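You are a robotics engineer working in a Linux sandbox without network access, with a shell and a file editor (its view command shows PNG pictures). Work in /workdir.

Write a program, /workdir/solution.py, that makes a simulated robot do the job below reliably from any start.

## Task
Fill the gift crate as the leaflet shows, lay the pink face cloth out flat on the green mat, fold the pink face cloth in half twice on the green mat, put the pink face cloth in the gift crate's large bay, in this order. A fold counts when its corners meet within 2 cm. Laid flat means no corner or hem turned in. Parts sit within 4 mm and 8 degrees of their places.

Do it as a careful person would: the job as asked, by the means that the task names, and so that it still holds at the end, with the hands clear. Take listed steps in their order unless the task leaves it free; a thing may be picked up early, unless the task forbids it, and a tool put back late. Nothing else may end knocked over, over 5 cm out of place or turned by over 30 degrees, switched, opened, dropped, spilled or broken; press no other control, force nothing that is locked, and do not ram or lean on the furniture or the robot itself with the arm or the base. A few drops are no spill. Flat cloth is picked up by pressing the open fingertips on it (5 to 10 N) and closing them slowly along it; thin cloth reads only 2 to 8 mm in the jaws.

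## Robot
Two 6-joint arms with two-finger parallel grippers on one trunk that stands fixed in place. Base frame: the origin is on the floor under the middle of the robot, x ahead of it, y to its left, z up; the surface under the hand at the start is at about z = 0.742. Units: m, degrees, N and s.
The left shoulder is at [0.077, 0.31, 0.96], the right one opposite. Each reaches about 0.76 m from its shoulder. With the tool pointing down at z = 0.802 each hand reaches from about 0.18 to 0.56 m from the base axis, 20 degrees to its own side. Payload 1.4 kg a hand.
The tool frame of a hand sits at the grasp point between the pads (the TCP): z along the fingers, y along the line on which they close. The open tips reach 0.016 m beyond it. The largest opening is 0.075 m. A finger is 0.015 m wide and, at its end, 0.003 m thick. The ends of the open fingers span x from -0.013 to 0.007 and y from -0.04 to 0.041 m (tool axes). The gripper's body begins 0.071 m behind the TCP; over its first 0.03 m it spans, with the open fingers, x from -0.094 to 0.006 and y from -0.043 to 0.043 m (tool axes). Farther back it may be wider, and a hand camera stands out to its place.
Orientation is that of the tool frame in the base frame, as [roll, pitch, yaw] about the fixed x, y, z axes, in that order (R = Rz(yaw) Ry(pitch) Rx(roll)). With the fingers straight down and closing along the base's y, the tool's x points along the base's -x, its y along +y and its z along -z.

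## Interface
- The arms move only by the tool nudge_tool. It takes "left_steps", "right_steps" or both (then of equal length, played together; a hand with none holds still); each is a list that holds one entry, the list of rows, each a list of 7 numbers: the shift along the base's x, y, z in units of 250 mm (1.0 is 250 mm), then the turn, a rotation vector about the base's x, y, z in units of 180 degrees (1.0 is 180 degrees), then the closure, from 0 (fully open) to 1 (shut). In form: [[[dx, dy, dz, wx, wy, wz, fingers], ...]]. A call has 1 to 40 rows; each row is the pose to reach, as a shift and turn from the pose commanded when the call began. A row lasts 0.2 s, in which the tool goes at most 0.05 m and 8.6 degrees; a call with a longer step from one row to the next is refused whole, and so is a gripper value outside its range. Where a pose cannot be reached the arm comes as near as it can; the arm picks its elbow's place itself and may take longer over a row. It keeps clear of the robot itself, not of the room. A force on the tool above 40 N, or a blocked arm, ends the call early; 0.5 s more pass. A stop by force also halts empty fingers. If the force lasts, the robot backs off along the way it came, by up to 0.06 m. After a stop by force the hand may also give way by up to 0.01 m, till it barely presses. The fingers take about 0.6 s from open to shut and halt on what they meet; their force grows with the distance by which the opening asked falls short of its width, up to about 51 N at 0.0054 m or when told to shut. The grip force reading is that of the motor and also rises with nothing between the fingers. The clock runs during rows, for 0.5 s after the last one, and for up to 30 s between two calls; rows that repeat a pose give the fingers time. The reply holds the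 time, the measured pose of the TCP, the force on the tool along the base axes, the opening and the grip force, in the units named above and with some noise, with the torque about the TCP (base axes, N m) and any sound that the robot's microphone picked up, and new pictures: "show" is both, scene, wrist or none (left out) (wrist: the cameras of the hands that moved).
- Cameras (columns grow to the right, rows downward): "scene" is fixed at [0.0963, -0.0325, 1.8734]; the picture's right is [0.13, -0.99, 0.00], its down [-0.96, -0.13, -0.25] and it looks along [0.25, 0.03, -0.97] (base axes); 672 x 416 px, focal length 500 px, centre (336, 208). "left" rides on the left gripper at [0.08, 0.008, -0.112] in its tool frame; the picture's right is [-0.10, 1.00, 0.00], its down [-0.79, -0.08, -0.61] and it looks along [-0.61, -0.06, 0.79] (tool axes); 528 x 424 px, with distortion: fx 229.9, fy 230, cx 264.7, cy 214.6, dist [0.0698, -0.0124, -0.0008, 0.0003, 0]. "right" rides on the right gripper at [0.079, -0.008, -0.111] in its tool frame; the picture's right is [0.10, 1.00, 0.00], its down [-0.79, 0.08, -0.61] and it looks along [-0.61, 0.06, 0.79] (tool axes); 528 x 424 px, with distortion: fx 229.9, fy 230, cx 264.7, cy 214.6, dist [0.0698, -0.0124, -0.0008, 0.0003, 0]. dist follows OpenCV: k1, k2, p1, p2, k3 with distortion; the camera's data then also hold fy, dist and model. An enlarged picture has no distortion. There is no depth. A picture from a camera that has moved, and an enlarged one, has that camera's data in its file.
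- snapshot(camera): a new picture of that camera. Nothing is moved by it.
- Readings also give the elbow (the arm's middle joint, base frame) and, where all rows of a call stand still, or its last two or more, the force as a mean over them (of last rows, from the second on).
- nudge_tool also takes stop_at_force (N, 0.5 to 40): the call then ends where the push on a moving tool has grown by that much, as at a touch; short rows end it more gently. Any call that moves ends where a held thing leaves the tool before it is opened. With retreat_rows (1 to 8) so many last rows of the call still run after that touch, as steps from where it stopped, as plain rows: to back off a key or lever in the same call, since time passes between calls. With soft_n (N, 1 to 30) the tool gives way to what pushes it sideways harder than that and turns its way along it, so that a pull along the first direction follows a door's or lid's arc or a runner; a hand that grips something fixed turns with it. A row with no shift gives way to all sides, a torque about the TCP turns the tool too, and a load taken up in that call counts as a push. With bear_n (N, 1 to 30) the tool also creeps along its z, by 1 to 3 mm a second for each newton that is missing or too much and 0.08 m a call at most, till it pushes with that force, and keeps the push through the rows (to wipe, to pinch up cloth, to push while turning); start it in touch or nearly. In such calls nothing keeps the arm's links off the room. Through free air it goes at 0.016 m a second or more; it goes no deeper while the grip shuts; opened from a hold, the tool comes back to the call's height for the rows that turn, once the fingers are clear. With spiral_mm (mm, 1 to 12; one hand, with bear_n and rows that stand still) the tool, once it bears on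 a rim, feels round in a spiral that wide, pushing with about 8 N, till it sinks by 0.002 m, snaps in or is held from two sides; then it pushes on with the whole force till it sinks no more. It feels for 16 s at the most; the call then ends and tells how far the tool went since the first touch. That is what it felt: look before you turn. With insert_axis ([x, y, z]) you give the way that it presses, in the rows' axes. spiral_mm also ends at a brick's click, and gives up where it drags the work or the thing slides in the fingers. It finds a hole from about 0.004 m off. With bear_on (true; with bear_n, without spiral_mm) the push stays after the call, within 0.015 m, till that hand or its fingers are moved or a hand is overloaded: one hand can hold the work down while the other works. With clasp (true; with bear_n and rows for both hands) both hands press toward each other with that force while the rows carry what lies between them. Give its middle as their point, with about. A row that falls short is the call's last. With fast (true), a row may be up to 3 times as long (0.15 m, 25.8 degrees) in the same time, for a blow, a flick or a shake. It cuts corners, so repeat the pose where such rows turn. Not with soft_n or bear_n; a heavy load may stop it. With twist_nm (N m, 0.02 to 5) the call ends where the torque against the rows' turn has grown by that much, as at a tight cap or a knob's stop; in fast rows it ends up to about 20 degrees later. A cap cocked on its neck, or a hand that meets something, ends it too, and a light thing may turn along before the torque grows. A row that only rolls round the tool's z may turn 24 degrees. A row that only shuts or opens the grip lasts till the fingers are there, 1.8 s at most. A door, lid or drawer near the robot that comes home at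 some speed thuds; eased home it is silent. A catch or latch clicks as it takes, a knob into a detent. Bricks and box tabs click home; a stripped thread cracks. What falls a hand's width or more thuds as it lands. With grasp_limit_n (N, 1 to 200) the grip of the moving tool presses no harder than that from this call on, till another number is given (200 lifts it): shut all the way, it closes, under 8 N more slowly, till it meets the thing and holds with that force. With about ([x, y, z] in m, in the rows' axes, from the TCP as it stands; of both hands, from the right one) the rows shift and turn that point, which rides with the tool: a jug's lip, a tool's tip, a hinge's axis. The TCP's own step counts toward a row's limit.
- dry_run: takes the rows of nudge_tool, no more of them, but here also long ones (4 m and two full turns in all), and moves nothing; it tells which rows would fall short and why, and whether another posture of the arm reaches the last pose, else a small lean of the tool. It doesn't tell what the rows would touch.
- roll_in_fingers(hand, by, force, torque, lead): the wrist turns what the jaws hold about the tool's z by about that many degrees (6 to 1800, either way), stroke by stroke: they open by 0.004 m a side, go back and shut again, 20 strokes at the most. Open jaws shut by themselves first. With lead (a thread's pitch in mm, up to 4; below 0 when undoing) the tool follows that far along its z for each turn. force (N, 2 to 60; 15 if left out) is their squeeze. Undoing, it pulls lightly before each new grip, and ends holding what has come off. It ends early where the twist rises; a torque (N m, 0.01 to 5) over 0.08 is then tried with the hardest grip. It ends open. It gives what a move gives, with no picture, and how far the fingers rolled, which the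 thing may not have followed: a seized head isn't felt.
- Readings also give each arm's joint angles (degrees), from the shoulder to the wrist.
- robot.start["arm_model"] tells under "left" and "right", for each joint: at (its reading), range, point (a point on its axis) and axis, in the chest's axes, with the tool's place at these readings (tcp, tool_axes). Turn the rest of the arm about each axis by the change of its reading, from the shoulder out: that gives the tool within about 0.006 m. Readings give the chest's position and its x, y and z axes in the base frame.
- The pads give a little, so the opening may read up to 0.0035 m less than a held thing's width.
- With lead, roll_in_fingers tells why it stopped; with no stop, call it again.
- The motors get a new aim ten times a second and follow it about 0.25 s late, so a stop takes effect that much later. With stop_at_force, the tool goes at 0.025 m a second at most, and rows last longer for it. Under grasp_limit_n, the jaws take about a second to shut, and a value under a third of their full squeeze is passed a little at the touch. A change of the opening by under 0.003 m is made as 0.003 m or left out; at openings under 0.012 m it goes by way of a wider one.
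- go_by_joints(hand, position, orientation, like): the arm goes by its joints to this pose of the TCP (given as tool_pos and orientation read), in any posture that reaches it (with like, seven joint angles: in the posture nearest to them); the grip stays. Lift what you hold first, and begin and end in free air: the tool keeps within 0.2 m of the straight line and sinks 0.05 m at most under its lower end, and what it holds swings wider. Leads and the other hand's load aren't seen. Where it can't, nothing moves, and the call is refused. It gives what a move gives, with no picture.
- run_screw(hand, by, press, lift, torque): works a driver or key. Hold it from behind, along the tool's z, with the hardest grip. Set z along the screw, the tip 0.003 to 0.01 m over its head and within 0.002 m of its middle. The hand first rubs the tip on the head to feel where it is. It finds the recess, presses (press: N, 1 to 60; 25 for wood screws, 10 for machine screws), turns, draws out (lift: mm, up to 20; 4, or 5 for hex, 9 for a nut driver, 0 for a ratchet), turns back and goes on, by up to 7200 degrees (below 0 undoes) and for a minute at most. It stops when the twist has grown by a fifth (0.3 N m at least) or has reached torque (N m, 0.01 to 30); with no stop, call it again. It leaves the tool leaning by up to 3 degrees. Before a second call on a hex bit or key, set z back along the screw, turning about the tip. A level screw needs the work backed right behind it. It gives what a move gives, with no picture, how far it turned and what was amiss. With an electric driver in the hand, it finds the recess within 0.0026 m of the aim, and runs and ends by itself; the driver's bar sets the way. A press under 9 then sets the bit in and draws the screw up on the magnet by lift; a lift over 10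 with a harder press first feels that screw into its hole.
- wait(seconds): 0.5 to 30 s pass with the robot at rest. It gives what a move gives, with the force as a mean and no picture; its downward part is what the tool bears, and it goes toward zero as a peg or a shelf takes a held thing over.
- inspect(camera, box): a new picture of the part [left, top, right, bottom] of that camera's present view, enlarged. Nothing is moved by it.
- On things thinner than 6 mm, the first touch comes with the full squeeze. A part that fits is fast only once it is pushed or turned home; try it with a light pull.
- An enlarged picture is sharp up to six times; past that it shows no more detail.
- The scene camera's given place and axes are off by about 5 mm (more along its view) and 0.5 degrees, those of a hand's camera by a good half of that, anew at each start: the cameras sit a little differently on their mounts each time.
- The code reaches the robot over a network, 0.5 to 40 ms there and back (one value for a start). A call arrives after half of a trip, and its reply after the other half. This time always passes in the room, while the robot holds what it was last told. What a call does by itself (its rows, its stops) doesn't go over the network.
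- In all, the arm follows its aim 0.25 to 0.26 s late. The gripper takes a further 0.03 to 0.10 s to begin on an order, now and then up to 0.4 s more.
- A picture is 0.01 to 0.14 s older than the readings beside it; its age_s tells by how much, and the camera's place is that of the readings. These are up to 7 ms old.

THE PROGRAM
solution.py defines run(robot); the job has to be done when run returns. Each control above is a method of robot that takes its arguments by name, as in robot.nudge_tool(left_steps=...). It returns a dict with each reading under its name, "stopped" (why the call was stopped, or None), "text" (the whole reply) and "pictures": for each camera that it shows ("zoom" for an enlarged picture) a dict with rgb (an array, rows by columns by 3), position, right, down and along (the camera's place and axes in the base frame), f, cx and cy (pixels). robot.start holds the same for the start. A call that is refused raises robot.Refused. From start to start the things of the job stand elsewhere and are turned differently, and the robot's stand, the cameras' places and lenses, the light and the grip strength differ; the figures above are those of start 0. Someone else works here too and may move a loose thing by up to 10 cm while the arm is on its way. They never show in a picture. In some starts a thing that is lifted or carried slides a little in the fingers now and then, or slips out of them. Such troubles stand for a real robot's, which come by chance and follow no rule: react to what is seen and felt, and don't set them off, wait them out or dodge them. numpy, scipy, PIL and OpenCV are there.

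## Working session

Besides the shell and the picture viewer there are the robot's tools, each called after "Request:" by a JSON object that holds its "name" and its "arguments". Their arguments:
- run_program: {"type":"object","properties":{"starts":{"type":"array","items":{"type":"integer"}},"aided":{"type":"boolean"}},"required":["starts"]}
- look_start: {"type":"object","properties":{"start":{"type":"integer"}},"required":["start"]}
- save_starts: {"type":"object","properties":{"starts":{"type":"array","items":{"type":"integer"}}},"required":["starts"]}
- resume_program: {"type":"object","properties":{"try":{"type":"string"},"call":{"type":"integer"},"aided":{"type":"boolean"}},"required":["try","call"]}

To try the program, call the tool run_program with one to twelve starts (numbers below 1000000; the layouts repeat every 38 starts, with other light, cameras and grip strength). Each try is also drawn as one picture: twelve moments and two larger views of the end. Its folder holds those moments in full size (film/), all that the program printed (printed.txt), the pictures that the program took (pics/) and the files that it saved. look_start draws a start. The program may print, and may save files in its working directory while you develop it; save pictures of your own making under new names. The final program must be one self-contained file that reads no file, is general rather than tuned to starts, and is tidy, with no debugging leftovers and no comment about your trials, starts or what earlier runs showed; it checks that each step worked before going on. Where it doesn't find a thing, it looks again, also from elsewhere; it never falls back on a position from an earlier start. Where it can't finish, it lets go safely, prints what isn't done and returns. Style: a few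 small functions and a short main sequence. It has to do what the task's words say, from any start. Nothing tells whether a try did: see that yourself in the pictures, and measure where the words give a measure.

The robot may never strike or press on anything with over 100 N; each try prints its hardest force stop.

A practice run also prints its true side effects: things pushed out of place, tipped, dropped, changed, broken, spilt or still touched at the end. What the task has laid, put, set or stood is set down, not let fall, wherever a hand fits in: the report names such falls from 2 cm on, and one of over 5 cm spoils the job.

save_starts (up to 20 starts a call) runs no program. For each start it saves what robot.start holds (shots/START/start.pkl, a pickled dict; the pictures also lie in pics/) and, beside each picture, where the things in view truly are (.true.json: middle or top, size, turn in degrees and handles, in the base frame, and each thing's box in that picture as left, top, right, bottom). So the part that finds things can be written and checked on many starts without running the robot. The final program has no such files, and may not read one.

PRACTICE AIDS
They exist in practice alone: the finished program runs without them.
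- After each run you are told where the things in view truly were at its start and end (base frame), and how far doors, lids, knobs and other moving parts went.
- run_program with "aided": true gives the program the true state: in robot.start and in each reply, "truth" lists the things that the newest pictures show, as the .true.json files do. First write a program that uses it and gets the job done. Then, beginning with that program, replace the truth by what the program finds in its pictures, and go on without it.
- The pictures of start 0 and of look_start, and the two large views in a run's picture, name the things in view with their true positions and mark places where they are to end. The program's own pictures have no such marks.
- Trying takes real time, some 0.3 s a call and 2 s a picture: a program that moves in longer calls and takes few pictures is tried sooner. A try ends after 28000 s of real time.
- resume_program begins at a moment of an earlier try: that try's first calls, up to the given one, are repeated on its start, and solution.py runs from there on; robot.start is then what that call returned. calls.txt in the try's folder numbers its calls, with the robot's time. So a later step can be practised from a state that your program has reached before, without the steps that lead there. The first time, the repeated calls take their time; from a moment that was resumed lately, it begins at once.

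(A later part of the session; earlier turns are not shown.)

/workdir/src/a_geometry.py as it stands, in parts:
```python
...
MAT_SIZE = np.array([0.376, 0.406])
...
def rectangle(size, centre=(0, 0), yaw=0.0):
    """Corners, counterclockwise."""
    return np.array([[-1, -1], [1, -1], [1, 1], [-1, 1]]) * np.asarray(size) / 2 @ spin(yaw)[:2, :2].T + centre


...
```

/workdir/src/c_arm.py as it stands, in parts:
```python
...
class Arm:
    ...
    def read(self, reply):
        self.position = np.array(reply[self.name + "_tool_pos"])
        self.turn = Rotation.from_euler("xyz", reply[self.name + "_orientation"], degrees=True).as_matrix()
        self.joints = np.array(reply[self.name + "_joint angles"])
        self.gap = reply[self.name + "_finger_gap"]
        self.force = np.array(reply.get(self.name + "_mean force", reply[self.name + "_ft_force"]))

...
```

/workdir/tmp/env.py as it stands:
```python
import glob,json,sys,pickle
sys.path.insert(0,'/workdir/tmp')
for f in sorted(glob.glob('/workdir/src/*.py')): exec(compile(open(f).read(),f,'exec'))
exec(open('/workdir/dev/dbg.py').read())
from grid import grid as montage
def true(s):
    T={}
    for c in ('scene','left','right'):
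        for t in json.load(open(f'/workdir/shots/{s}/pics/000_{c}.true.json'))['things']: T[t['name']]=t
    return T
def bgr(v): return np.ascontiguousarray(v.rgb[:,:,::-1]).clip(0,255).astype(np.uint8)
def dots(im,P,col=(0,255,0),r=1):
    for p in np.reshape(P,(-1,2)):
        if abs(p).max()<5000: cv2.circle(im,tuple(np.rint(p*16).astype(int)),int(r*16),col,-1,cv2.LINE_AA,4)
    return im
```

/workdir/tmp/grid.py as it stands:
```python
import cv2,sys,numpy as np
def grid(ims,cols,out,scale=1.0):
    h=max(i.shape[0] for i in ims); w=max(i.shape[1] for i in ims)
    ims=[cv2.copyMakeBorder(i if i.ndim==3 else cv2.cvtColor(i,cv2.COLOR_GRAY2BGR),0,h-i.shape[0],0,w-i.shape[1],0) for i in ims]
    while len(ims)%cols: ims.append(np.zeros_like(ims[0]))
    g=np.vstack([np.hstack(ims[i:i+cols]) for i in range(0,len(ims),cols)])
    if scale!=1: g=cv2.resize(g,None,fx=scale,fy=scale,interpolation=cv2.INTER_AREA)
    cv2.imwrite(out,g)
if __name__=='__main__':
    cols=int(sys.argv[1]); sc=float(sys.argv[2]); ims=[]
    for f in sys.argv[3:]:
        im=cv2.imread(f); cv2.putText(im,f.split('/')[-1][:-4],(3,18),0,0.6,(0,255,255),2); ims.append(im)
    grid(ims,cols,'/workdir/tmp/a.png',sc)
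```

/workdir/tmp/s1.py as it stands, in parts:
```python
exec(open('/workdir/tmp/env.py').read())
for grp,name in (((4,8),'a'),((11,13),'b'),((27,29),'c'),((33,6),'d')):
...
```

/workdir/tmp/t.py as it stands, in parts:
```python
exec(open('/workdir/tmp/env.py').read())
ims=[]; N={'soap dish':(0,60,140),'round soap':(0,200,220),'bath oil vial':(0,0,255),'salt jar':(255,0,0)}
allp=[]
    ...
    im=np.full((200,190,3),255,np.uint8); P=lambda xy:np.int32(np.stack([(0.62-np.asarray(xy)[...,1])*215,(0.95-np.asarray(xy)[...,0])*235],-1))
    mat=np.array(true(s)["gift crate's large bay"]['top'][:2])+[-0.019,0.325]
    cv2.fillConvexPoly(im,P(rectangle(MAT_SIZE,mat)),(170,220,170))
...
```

View /workdir/tmp/a.png

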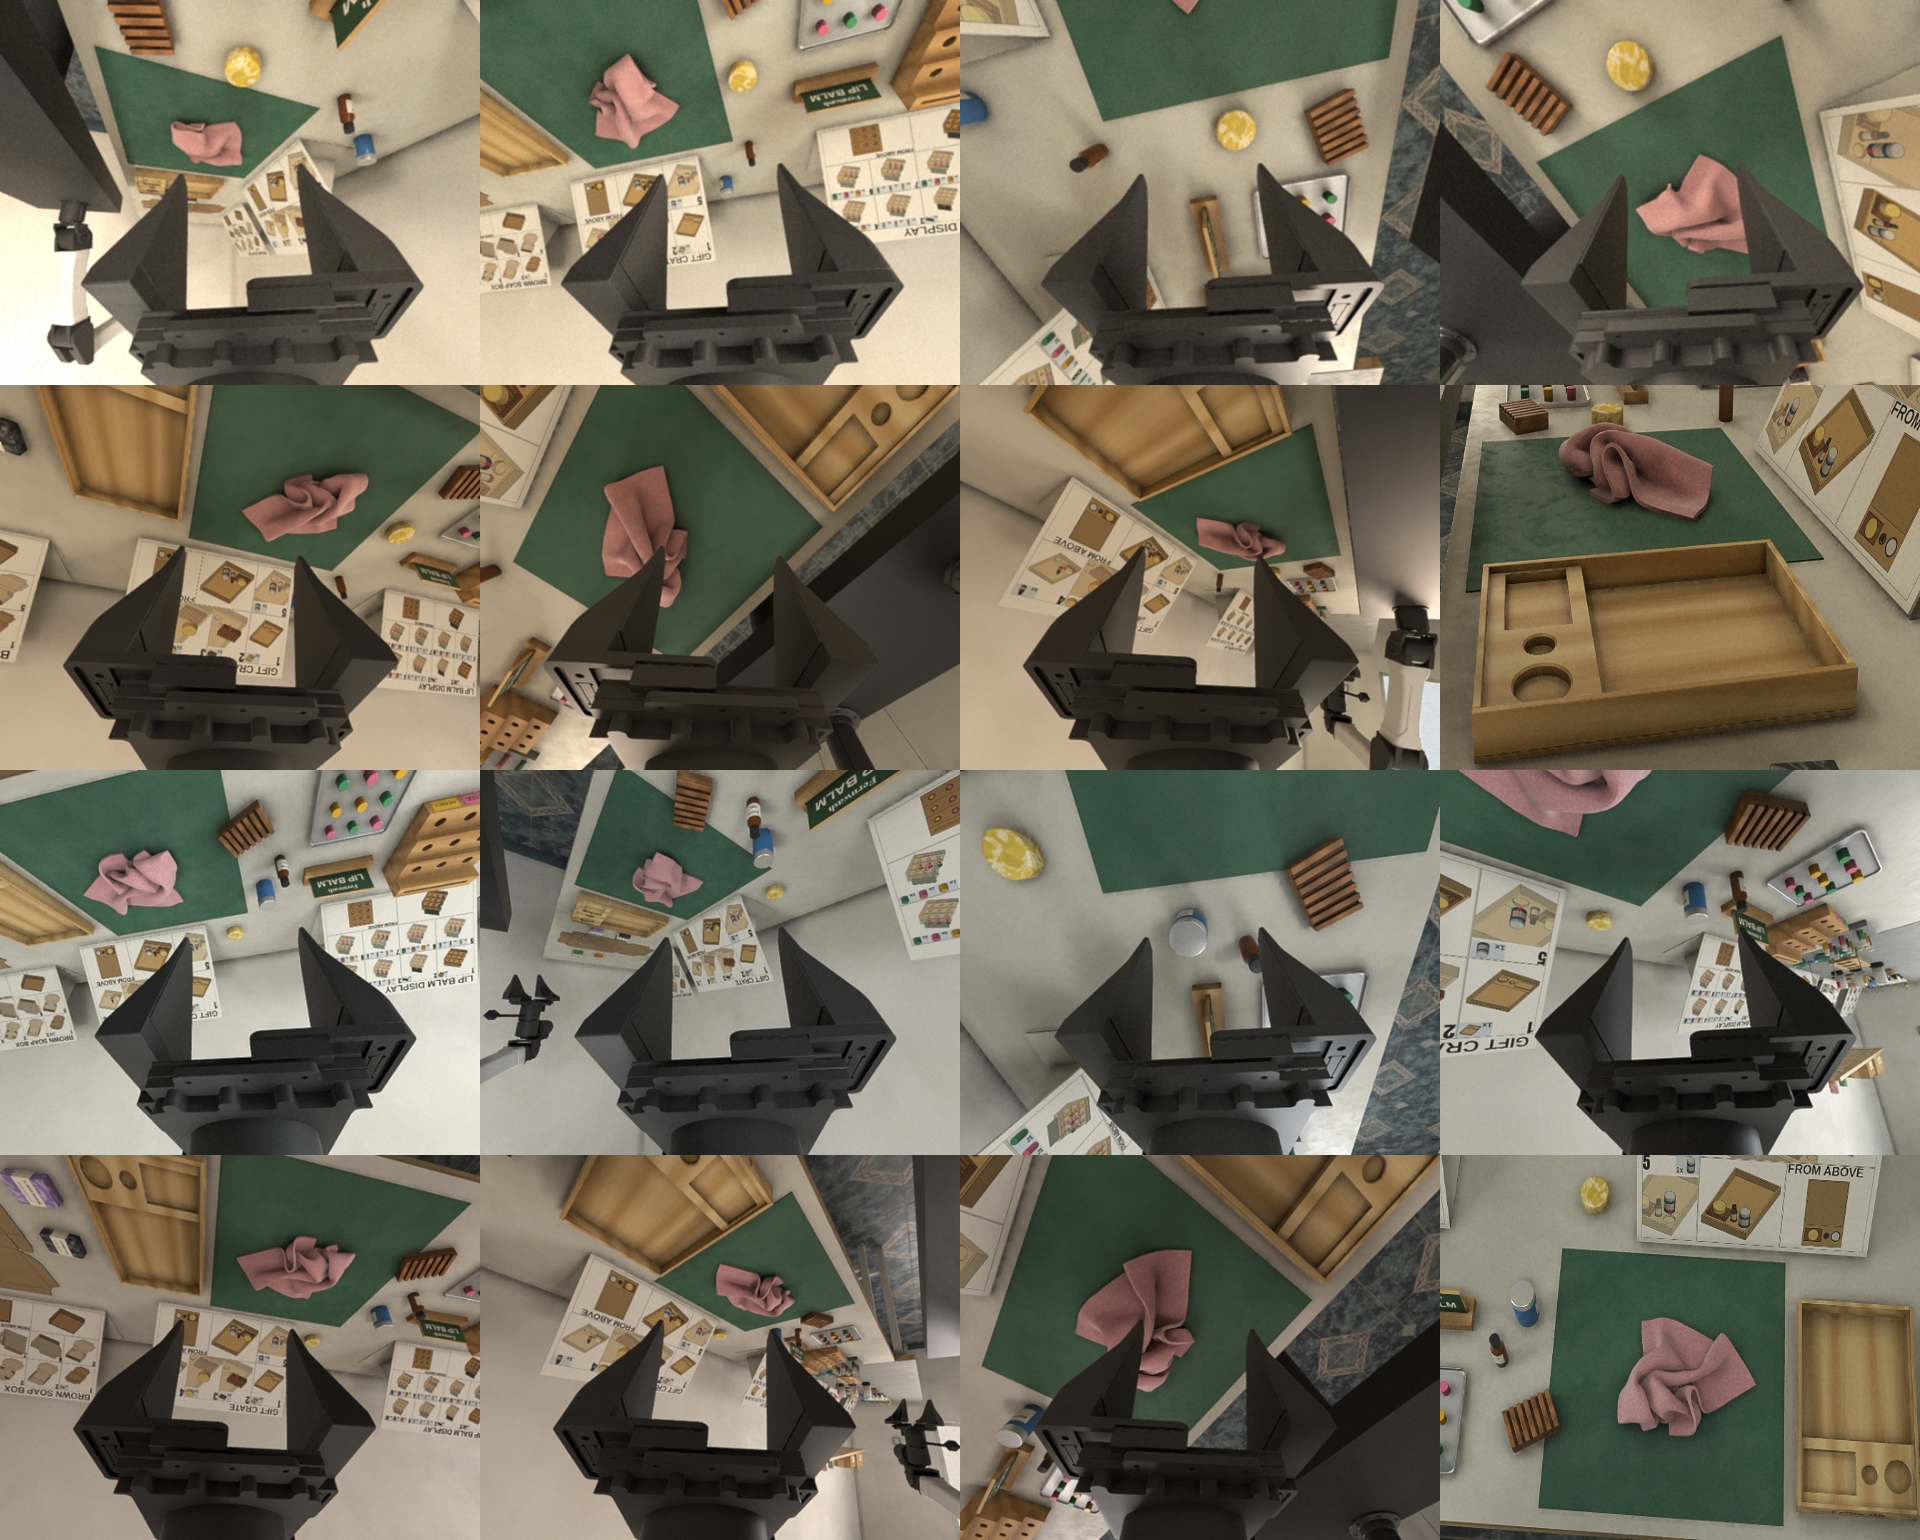

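View /workdir/tmp/b.png

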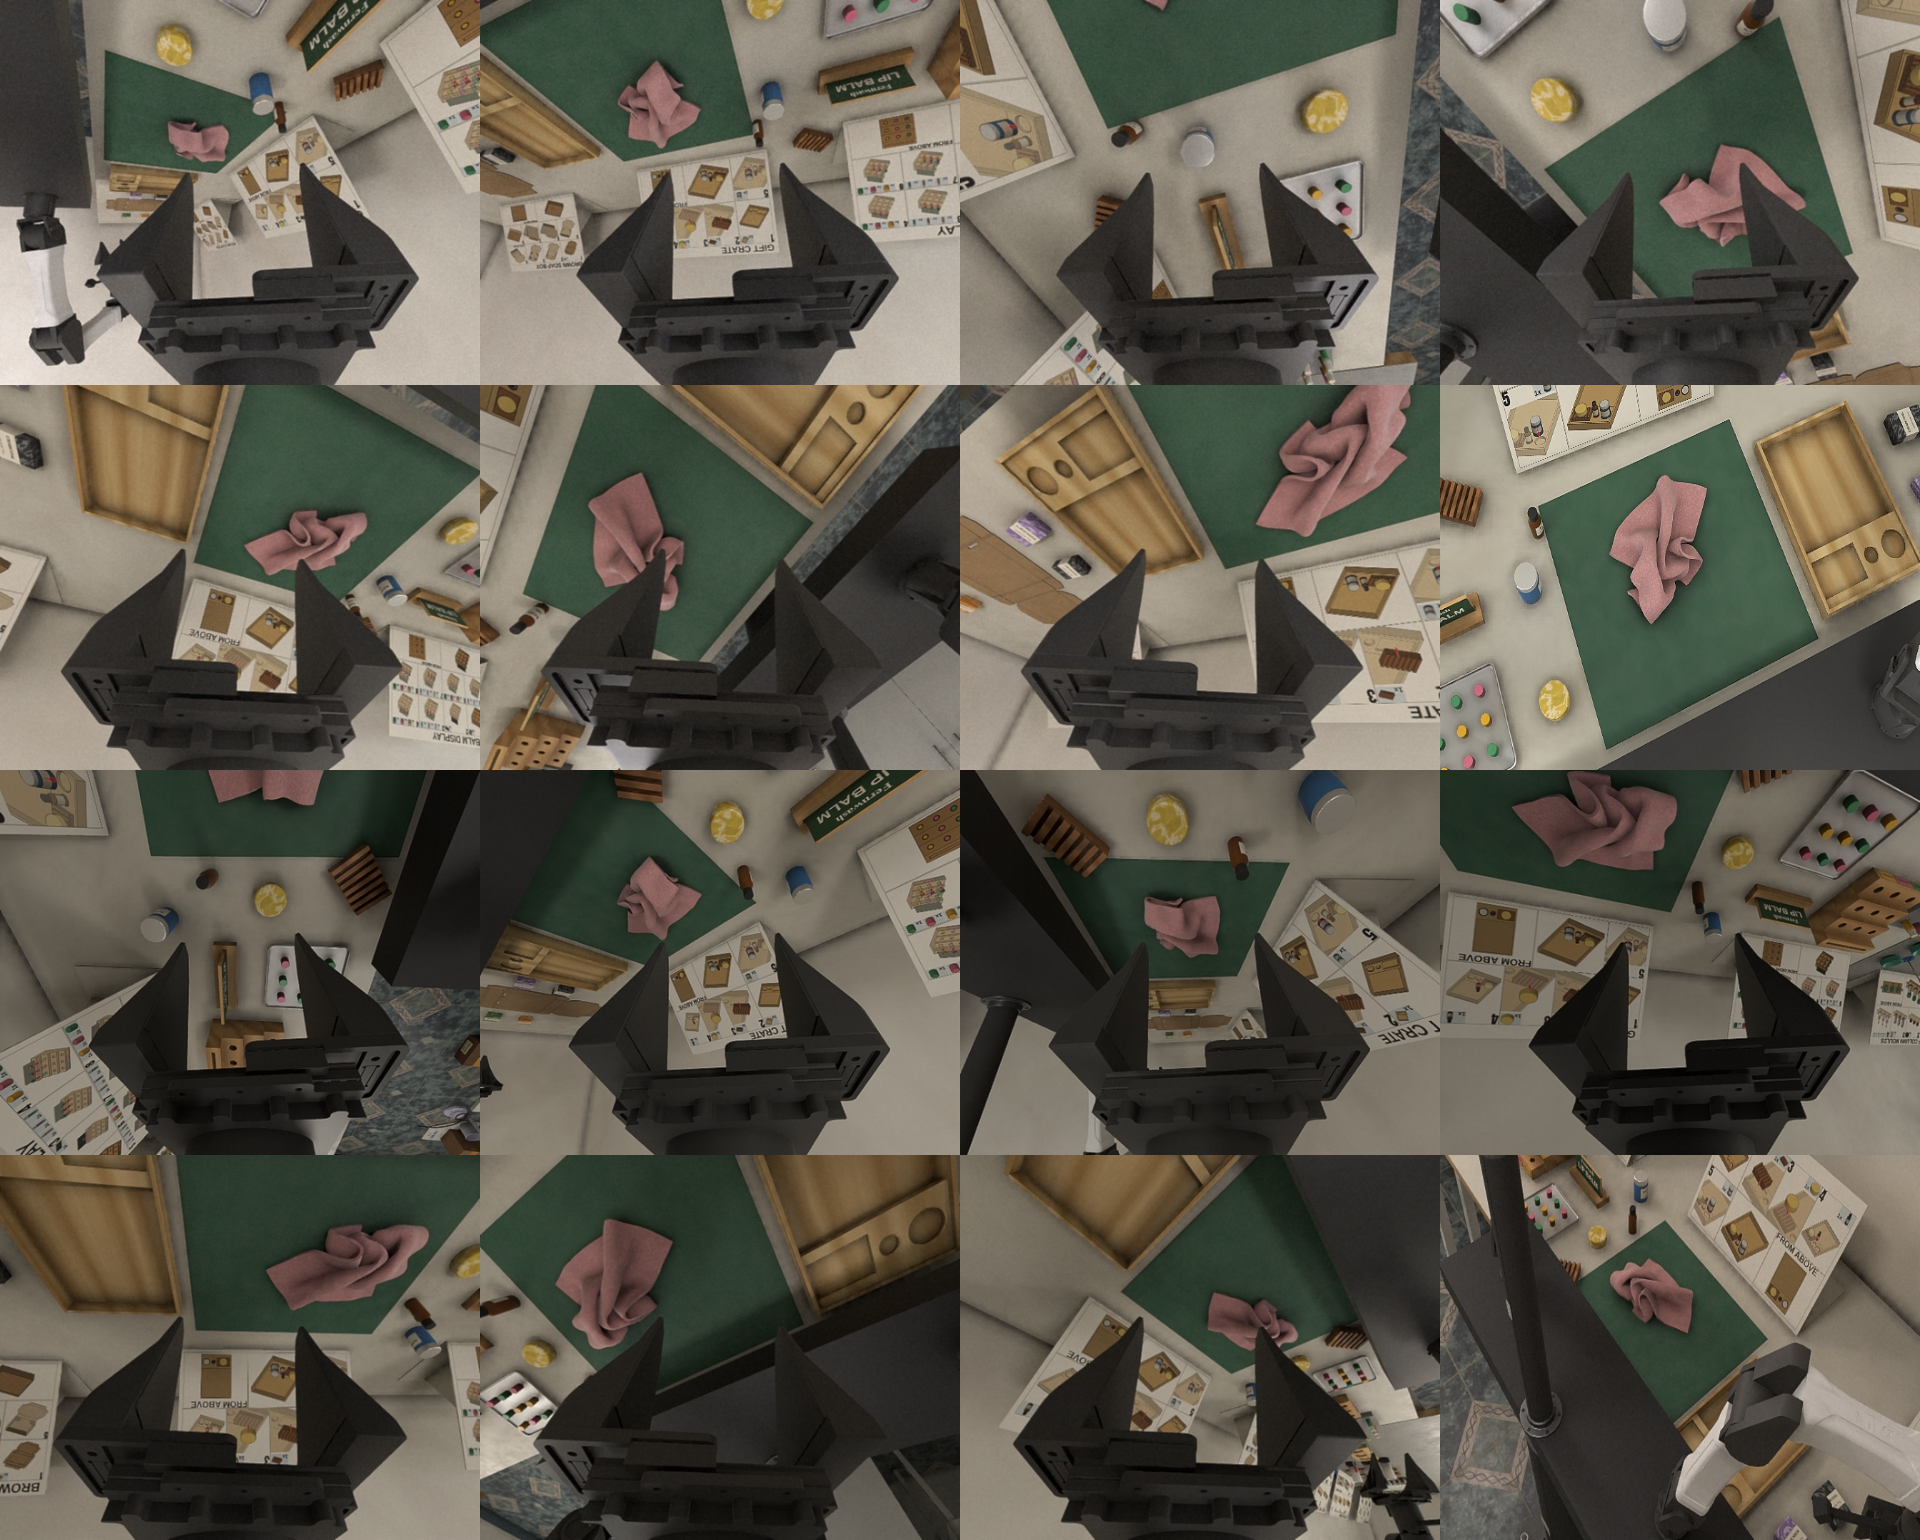

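View /workdir/tmp/d.png

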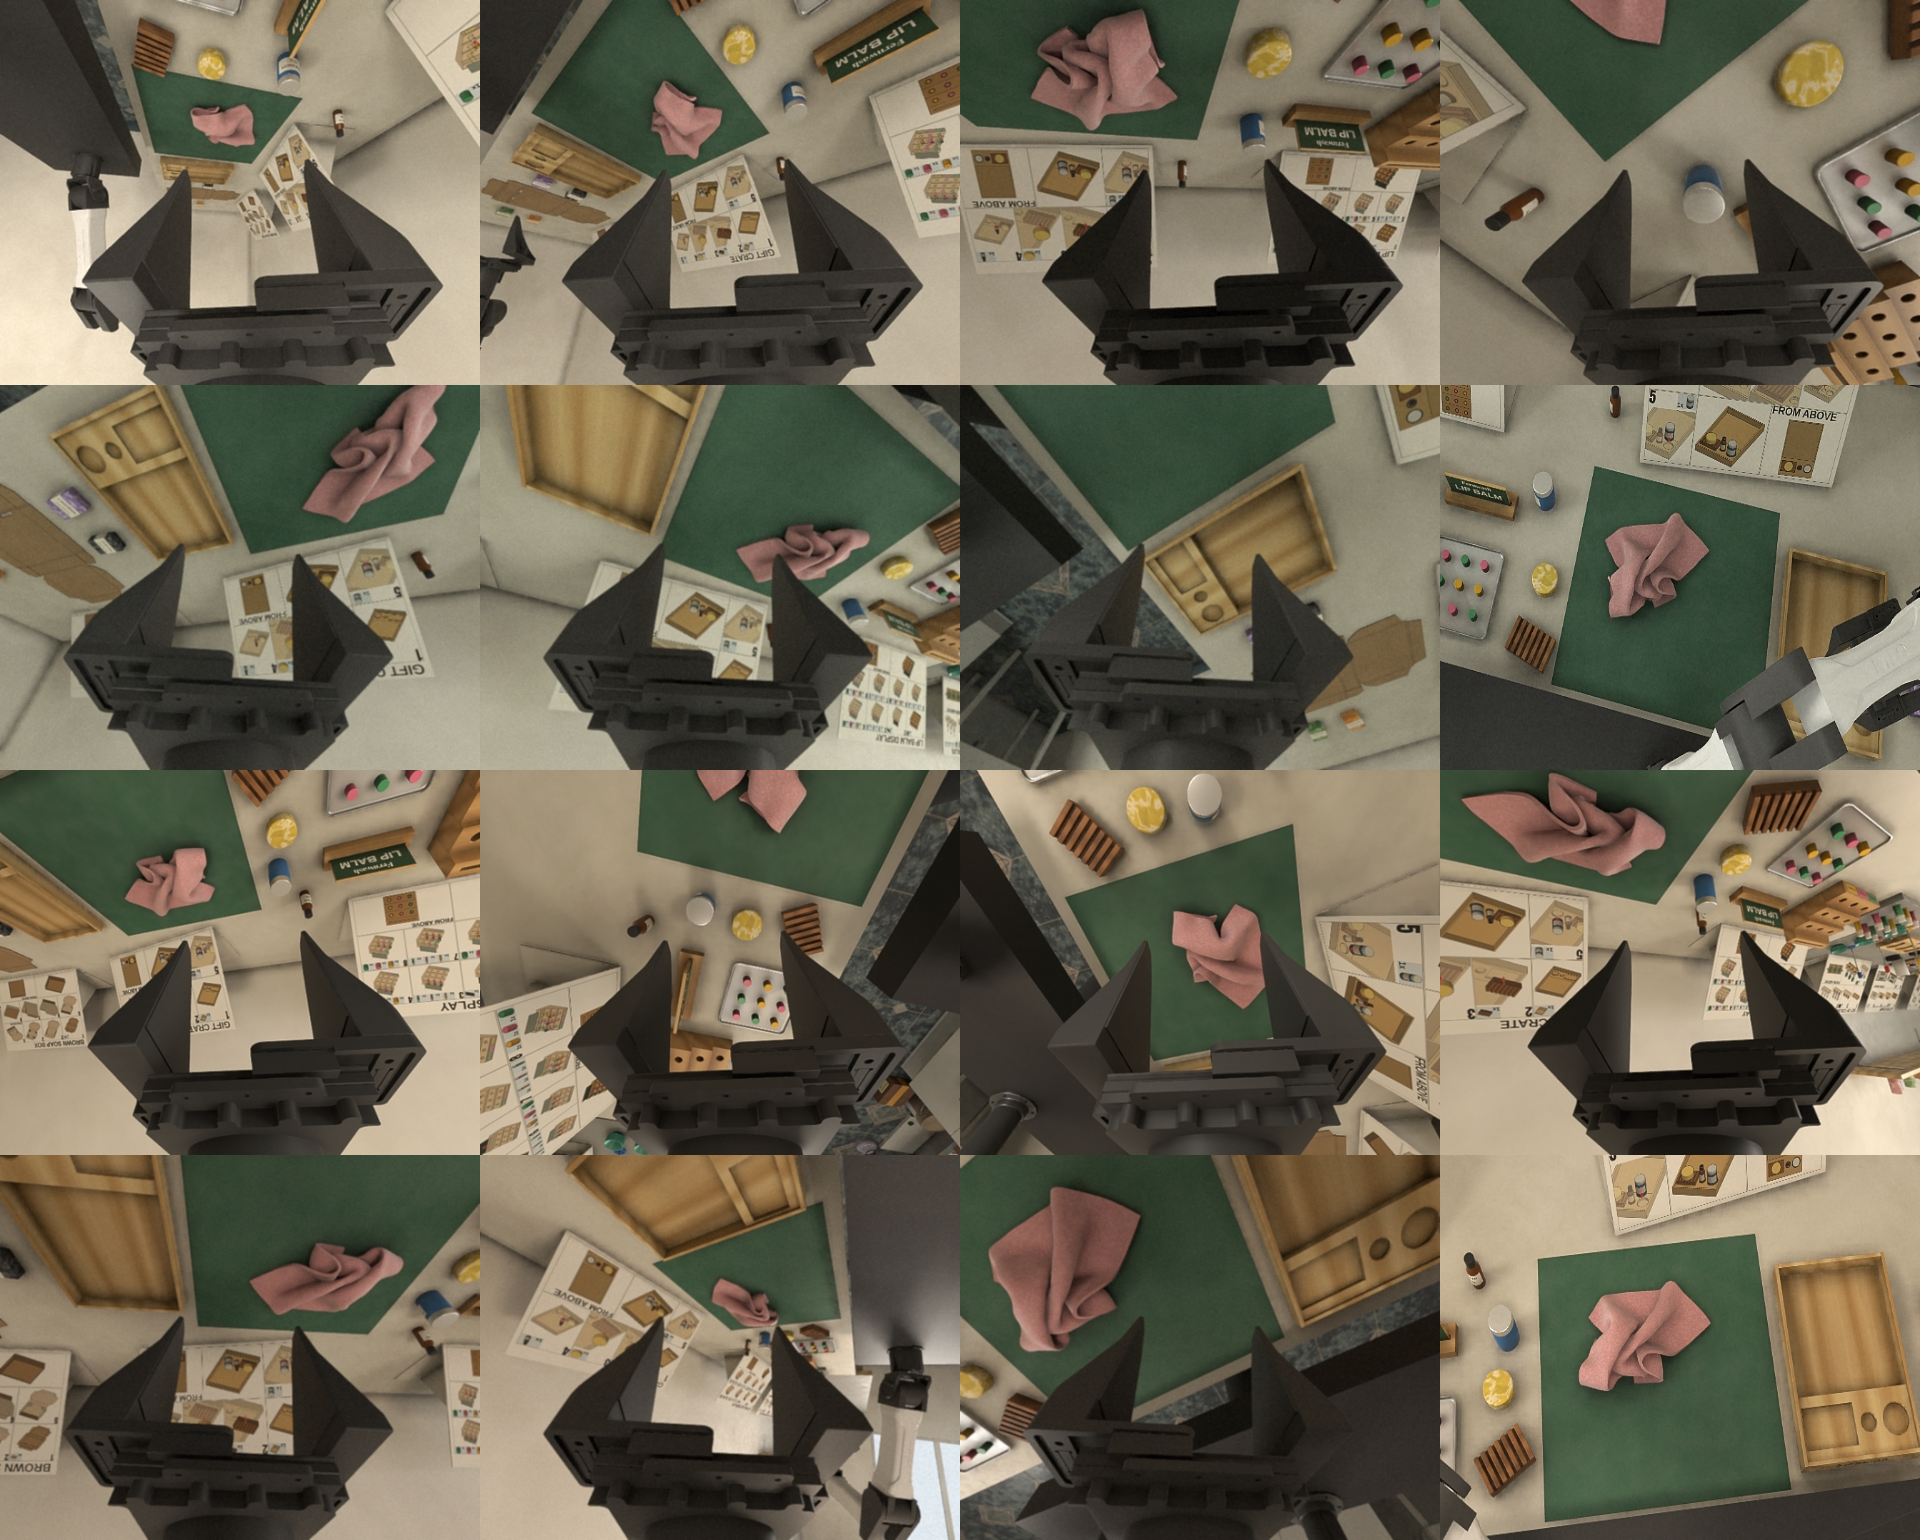

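```bash
cd /workdir && cat > tmp/s2.py <<'E'
exec(open('/workdir/tmp/env.py').read())
ims=[]
for s in range(38):
    T=true(s); mat=np.array(T["gift crate's large bay"]['top'][:2])+[-0.019,0.325]
    im=np.full((300,290,3),255,np.uint8)
    px=lambda p:np.rint(np.c_[(0.62-np.atleast_2d(p)[:,1])*330,(0.95-np.atleast_2d(p)[:,0])*330]).astype(np.int32)
    cv2.fillPoly(im,[px(rectangle(MAT_SIZE,mat))],(180,230,180))
    for n,t in T.items():
        if 'centre' in t and 'size' in t:
            col={'soap dish':(30,60,140),'round soap':(0,200,230),'bath oil vial':(0,0,0),'salt jar':(230,100,0)}.get(n,(170,170,170))
            cv2.fillPoly(im,[px(rectangle(t['size'][:2],t['centre'][:2],t['yaw']))],col)
    for r in (0.485,0.61,0.715): cv2.circle(im,tuple(px([0.06,0.3])[0]),int(r*330),(200,200,255),1)
    cv2.putText(im,str(s),(3,18),0,0.6,(0,0,0),2); cv2.rectangle(im,(0,0),(289,299),(0,0,0)); ims.append(im[20:280,:260])
montage(ims,8,'tmp/a.png')
print(set(n for s in range(38) for n in true(s)))
E
python3 tmp/s2.py
```

```text
{'green cap', 'display sign', 'rose lip balm', 'cap tray', 'salt jar', 'lip balm display', 'round soap', 'gift leaflet', 'gift crate', 'sign rest', 'pink face cloth', 'soap dish', 'bath oil vial', 'pink cap', 'honey lip balm', 'yellow cap', "gift crate's large bay", 'mint lip balm', 'green mat'}
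```

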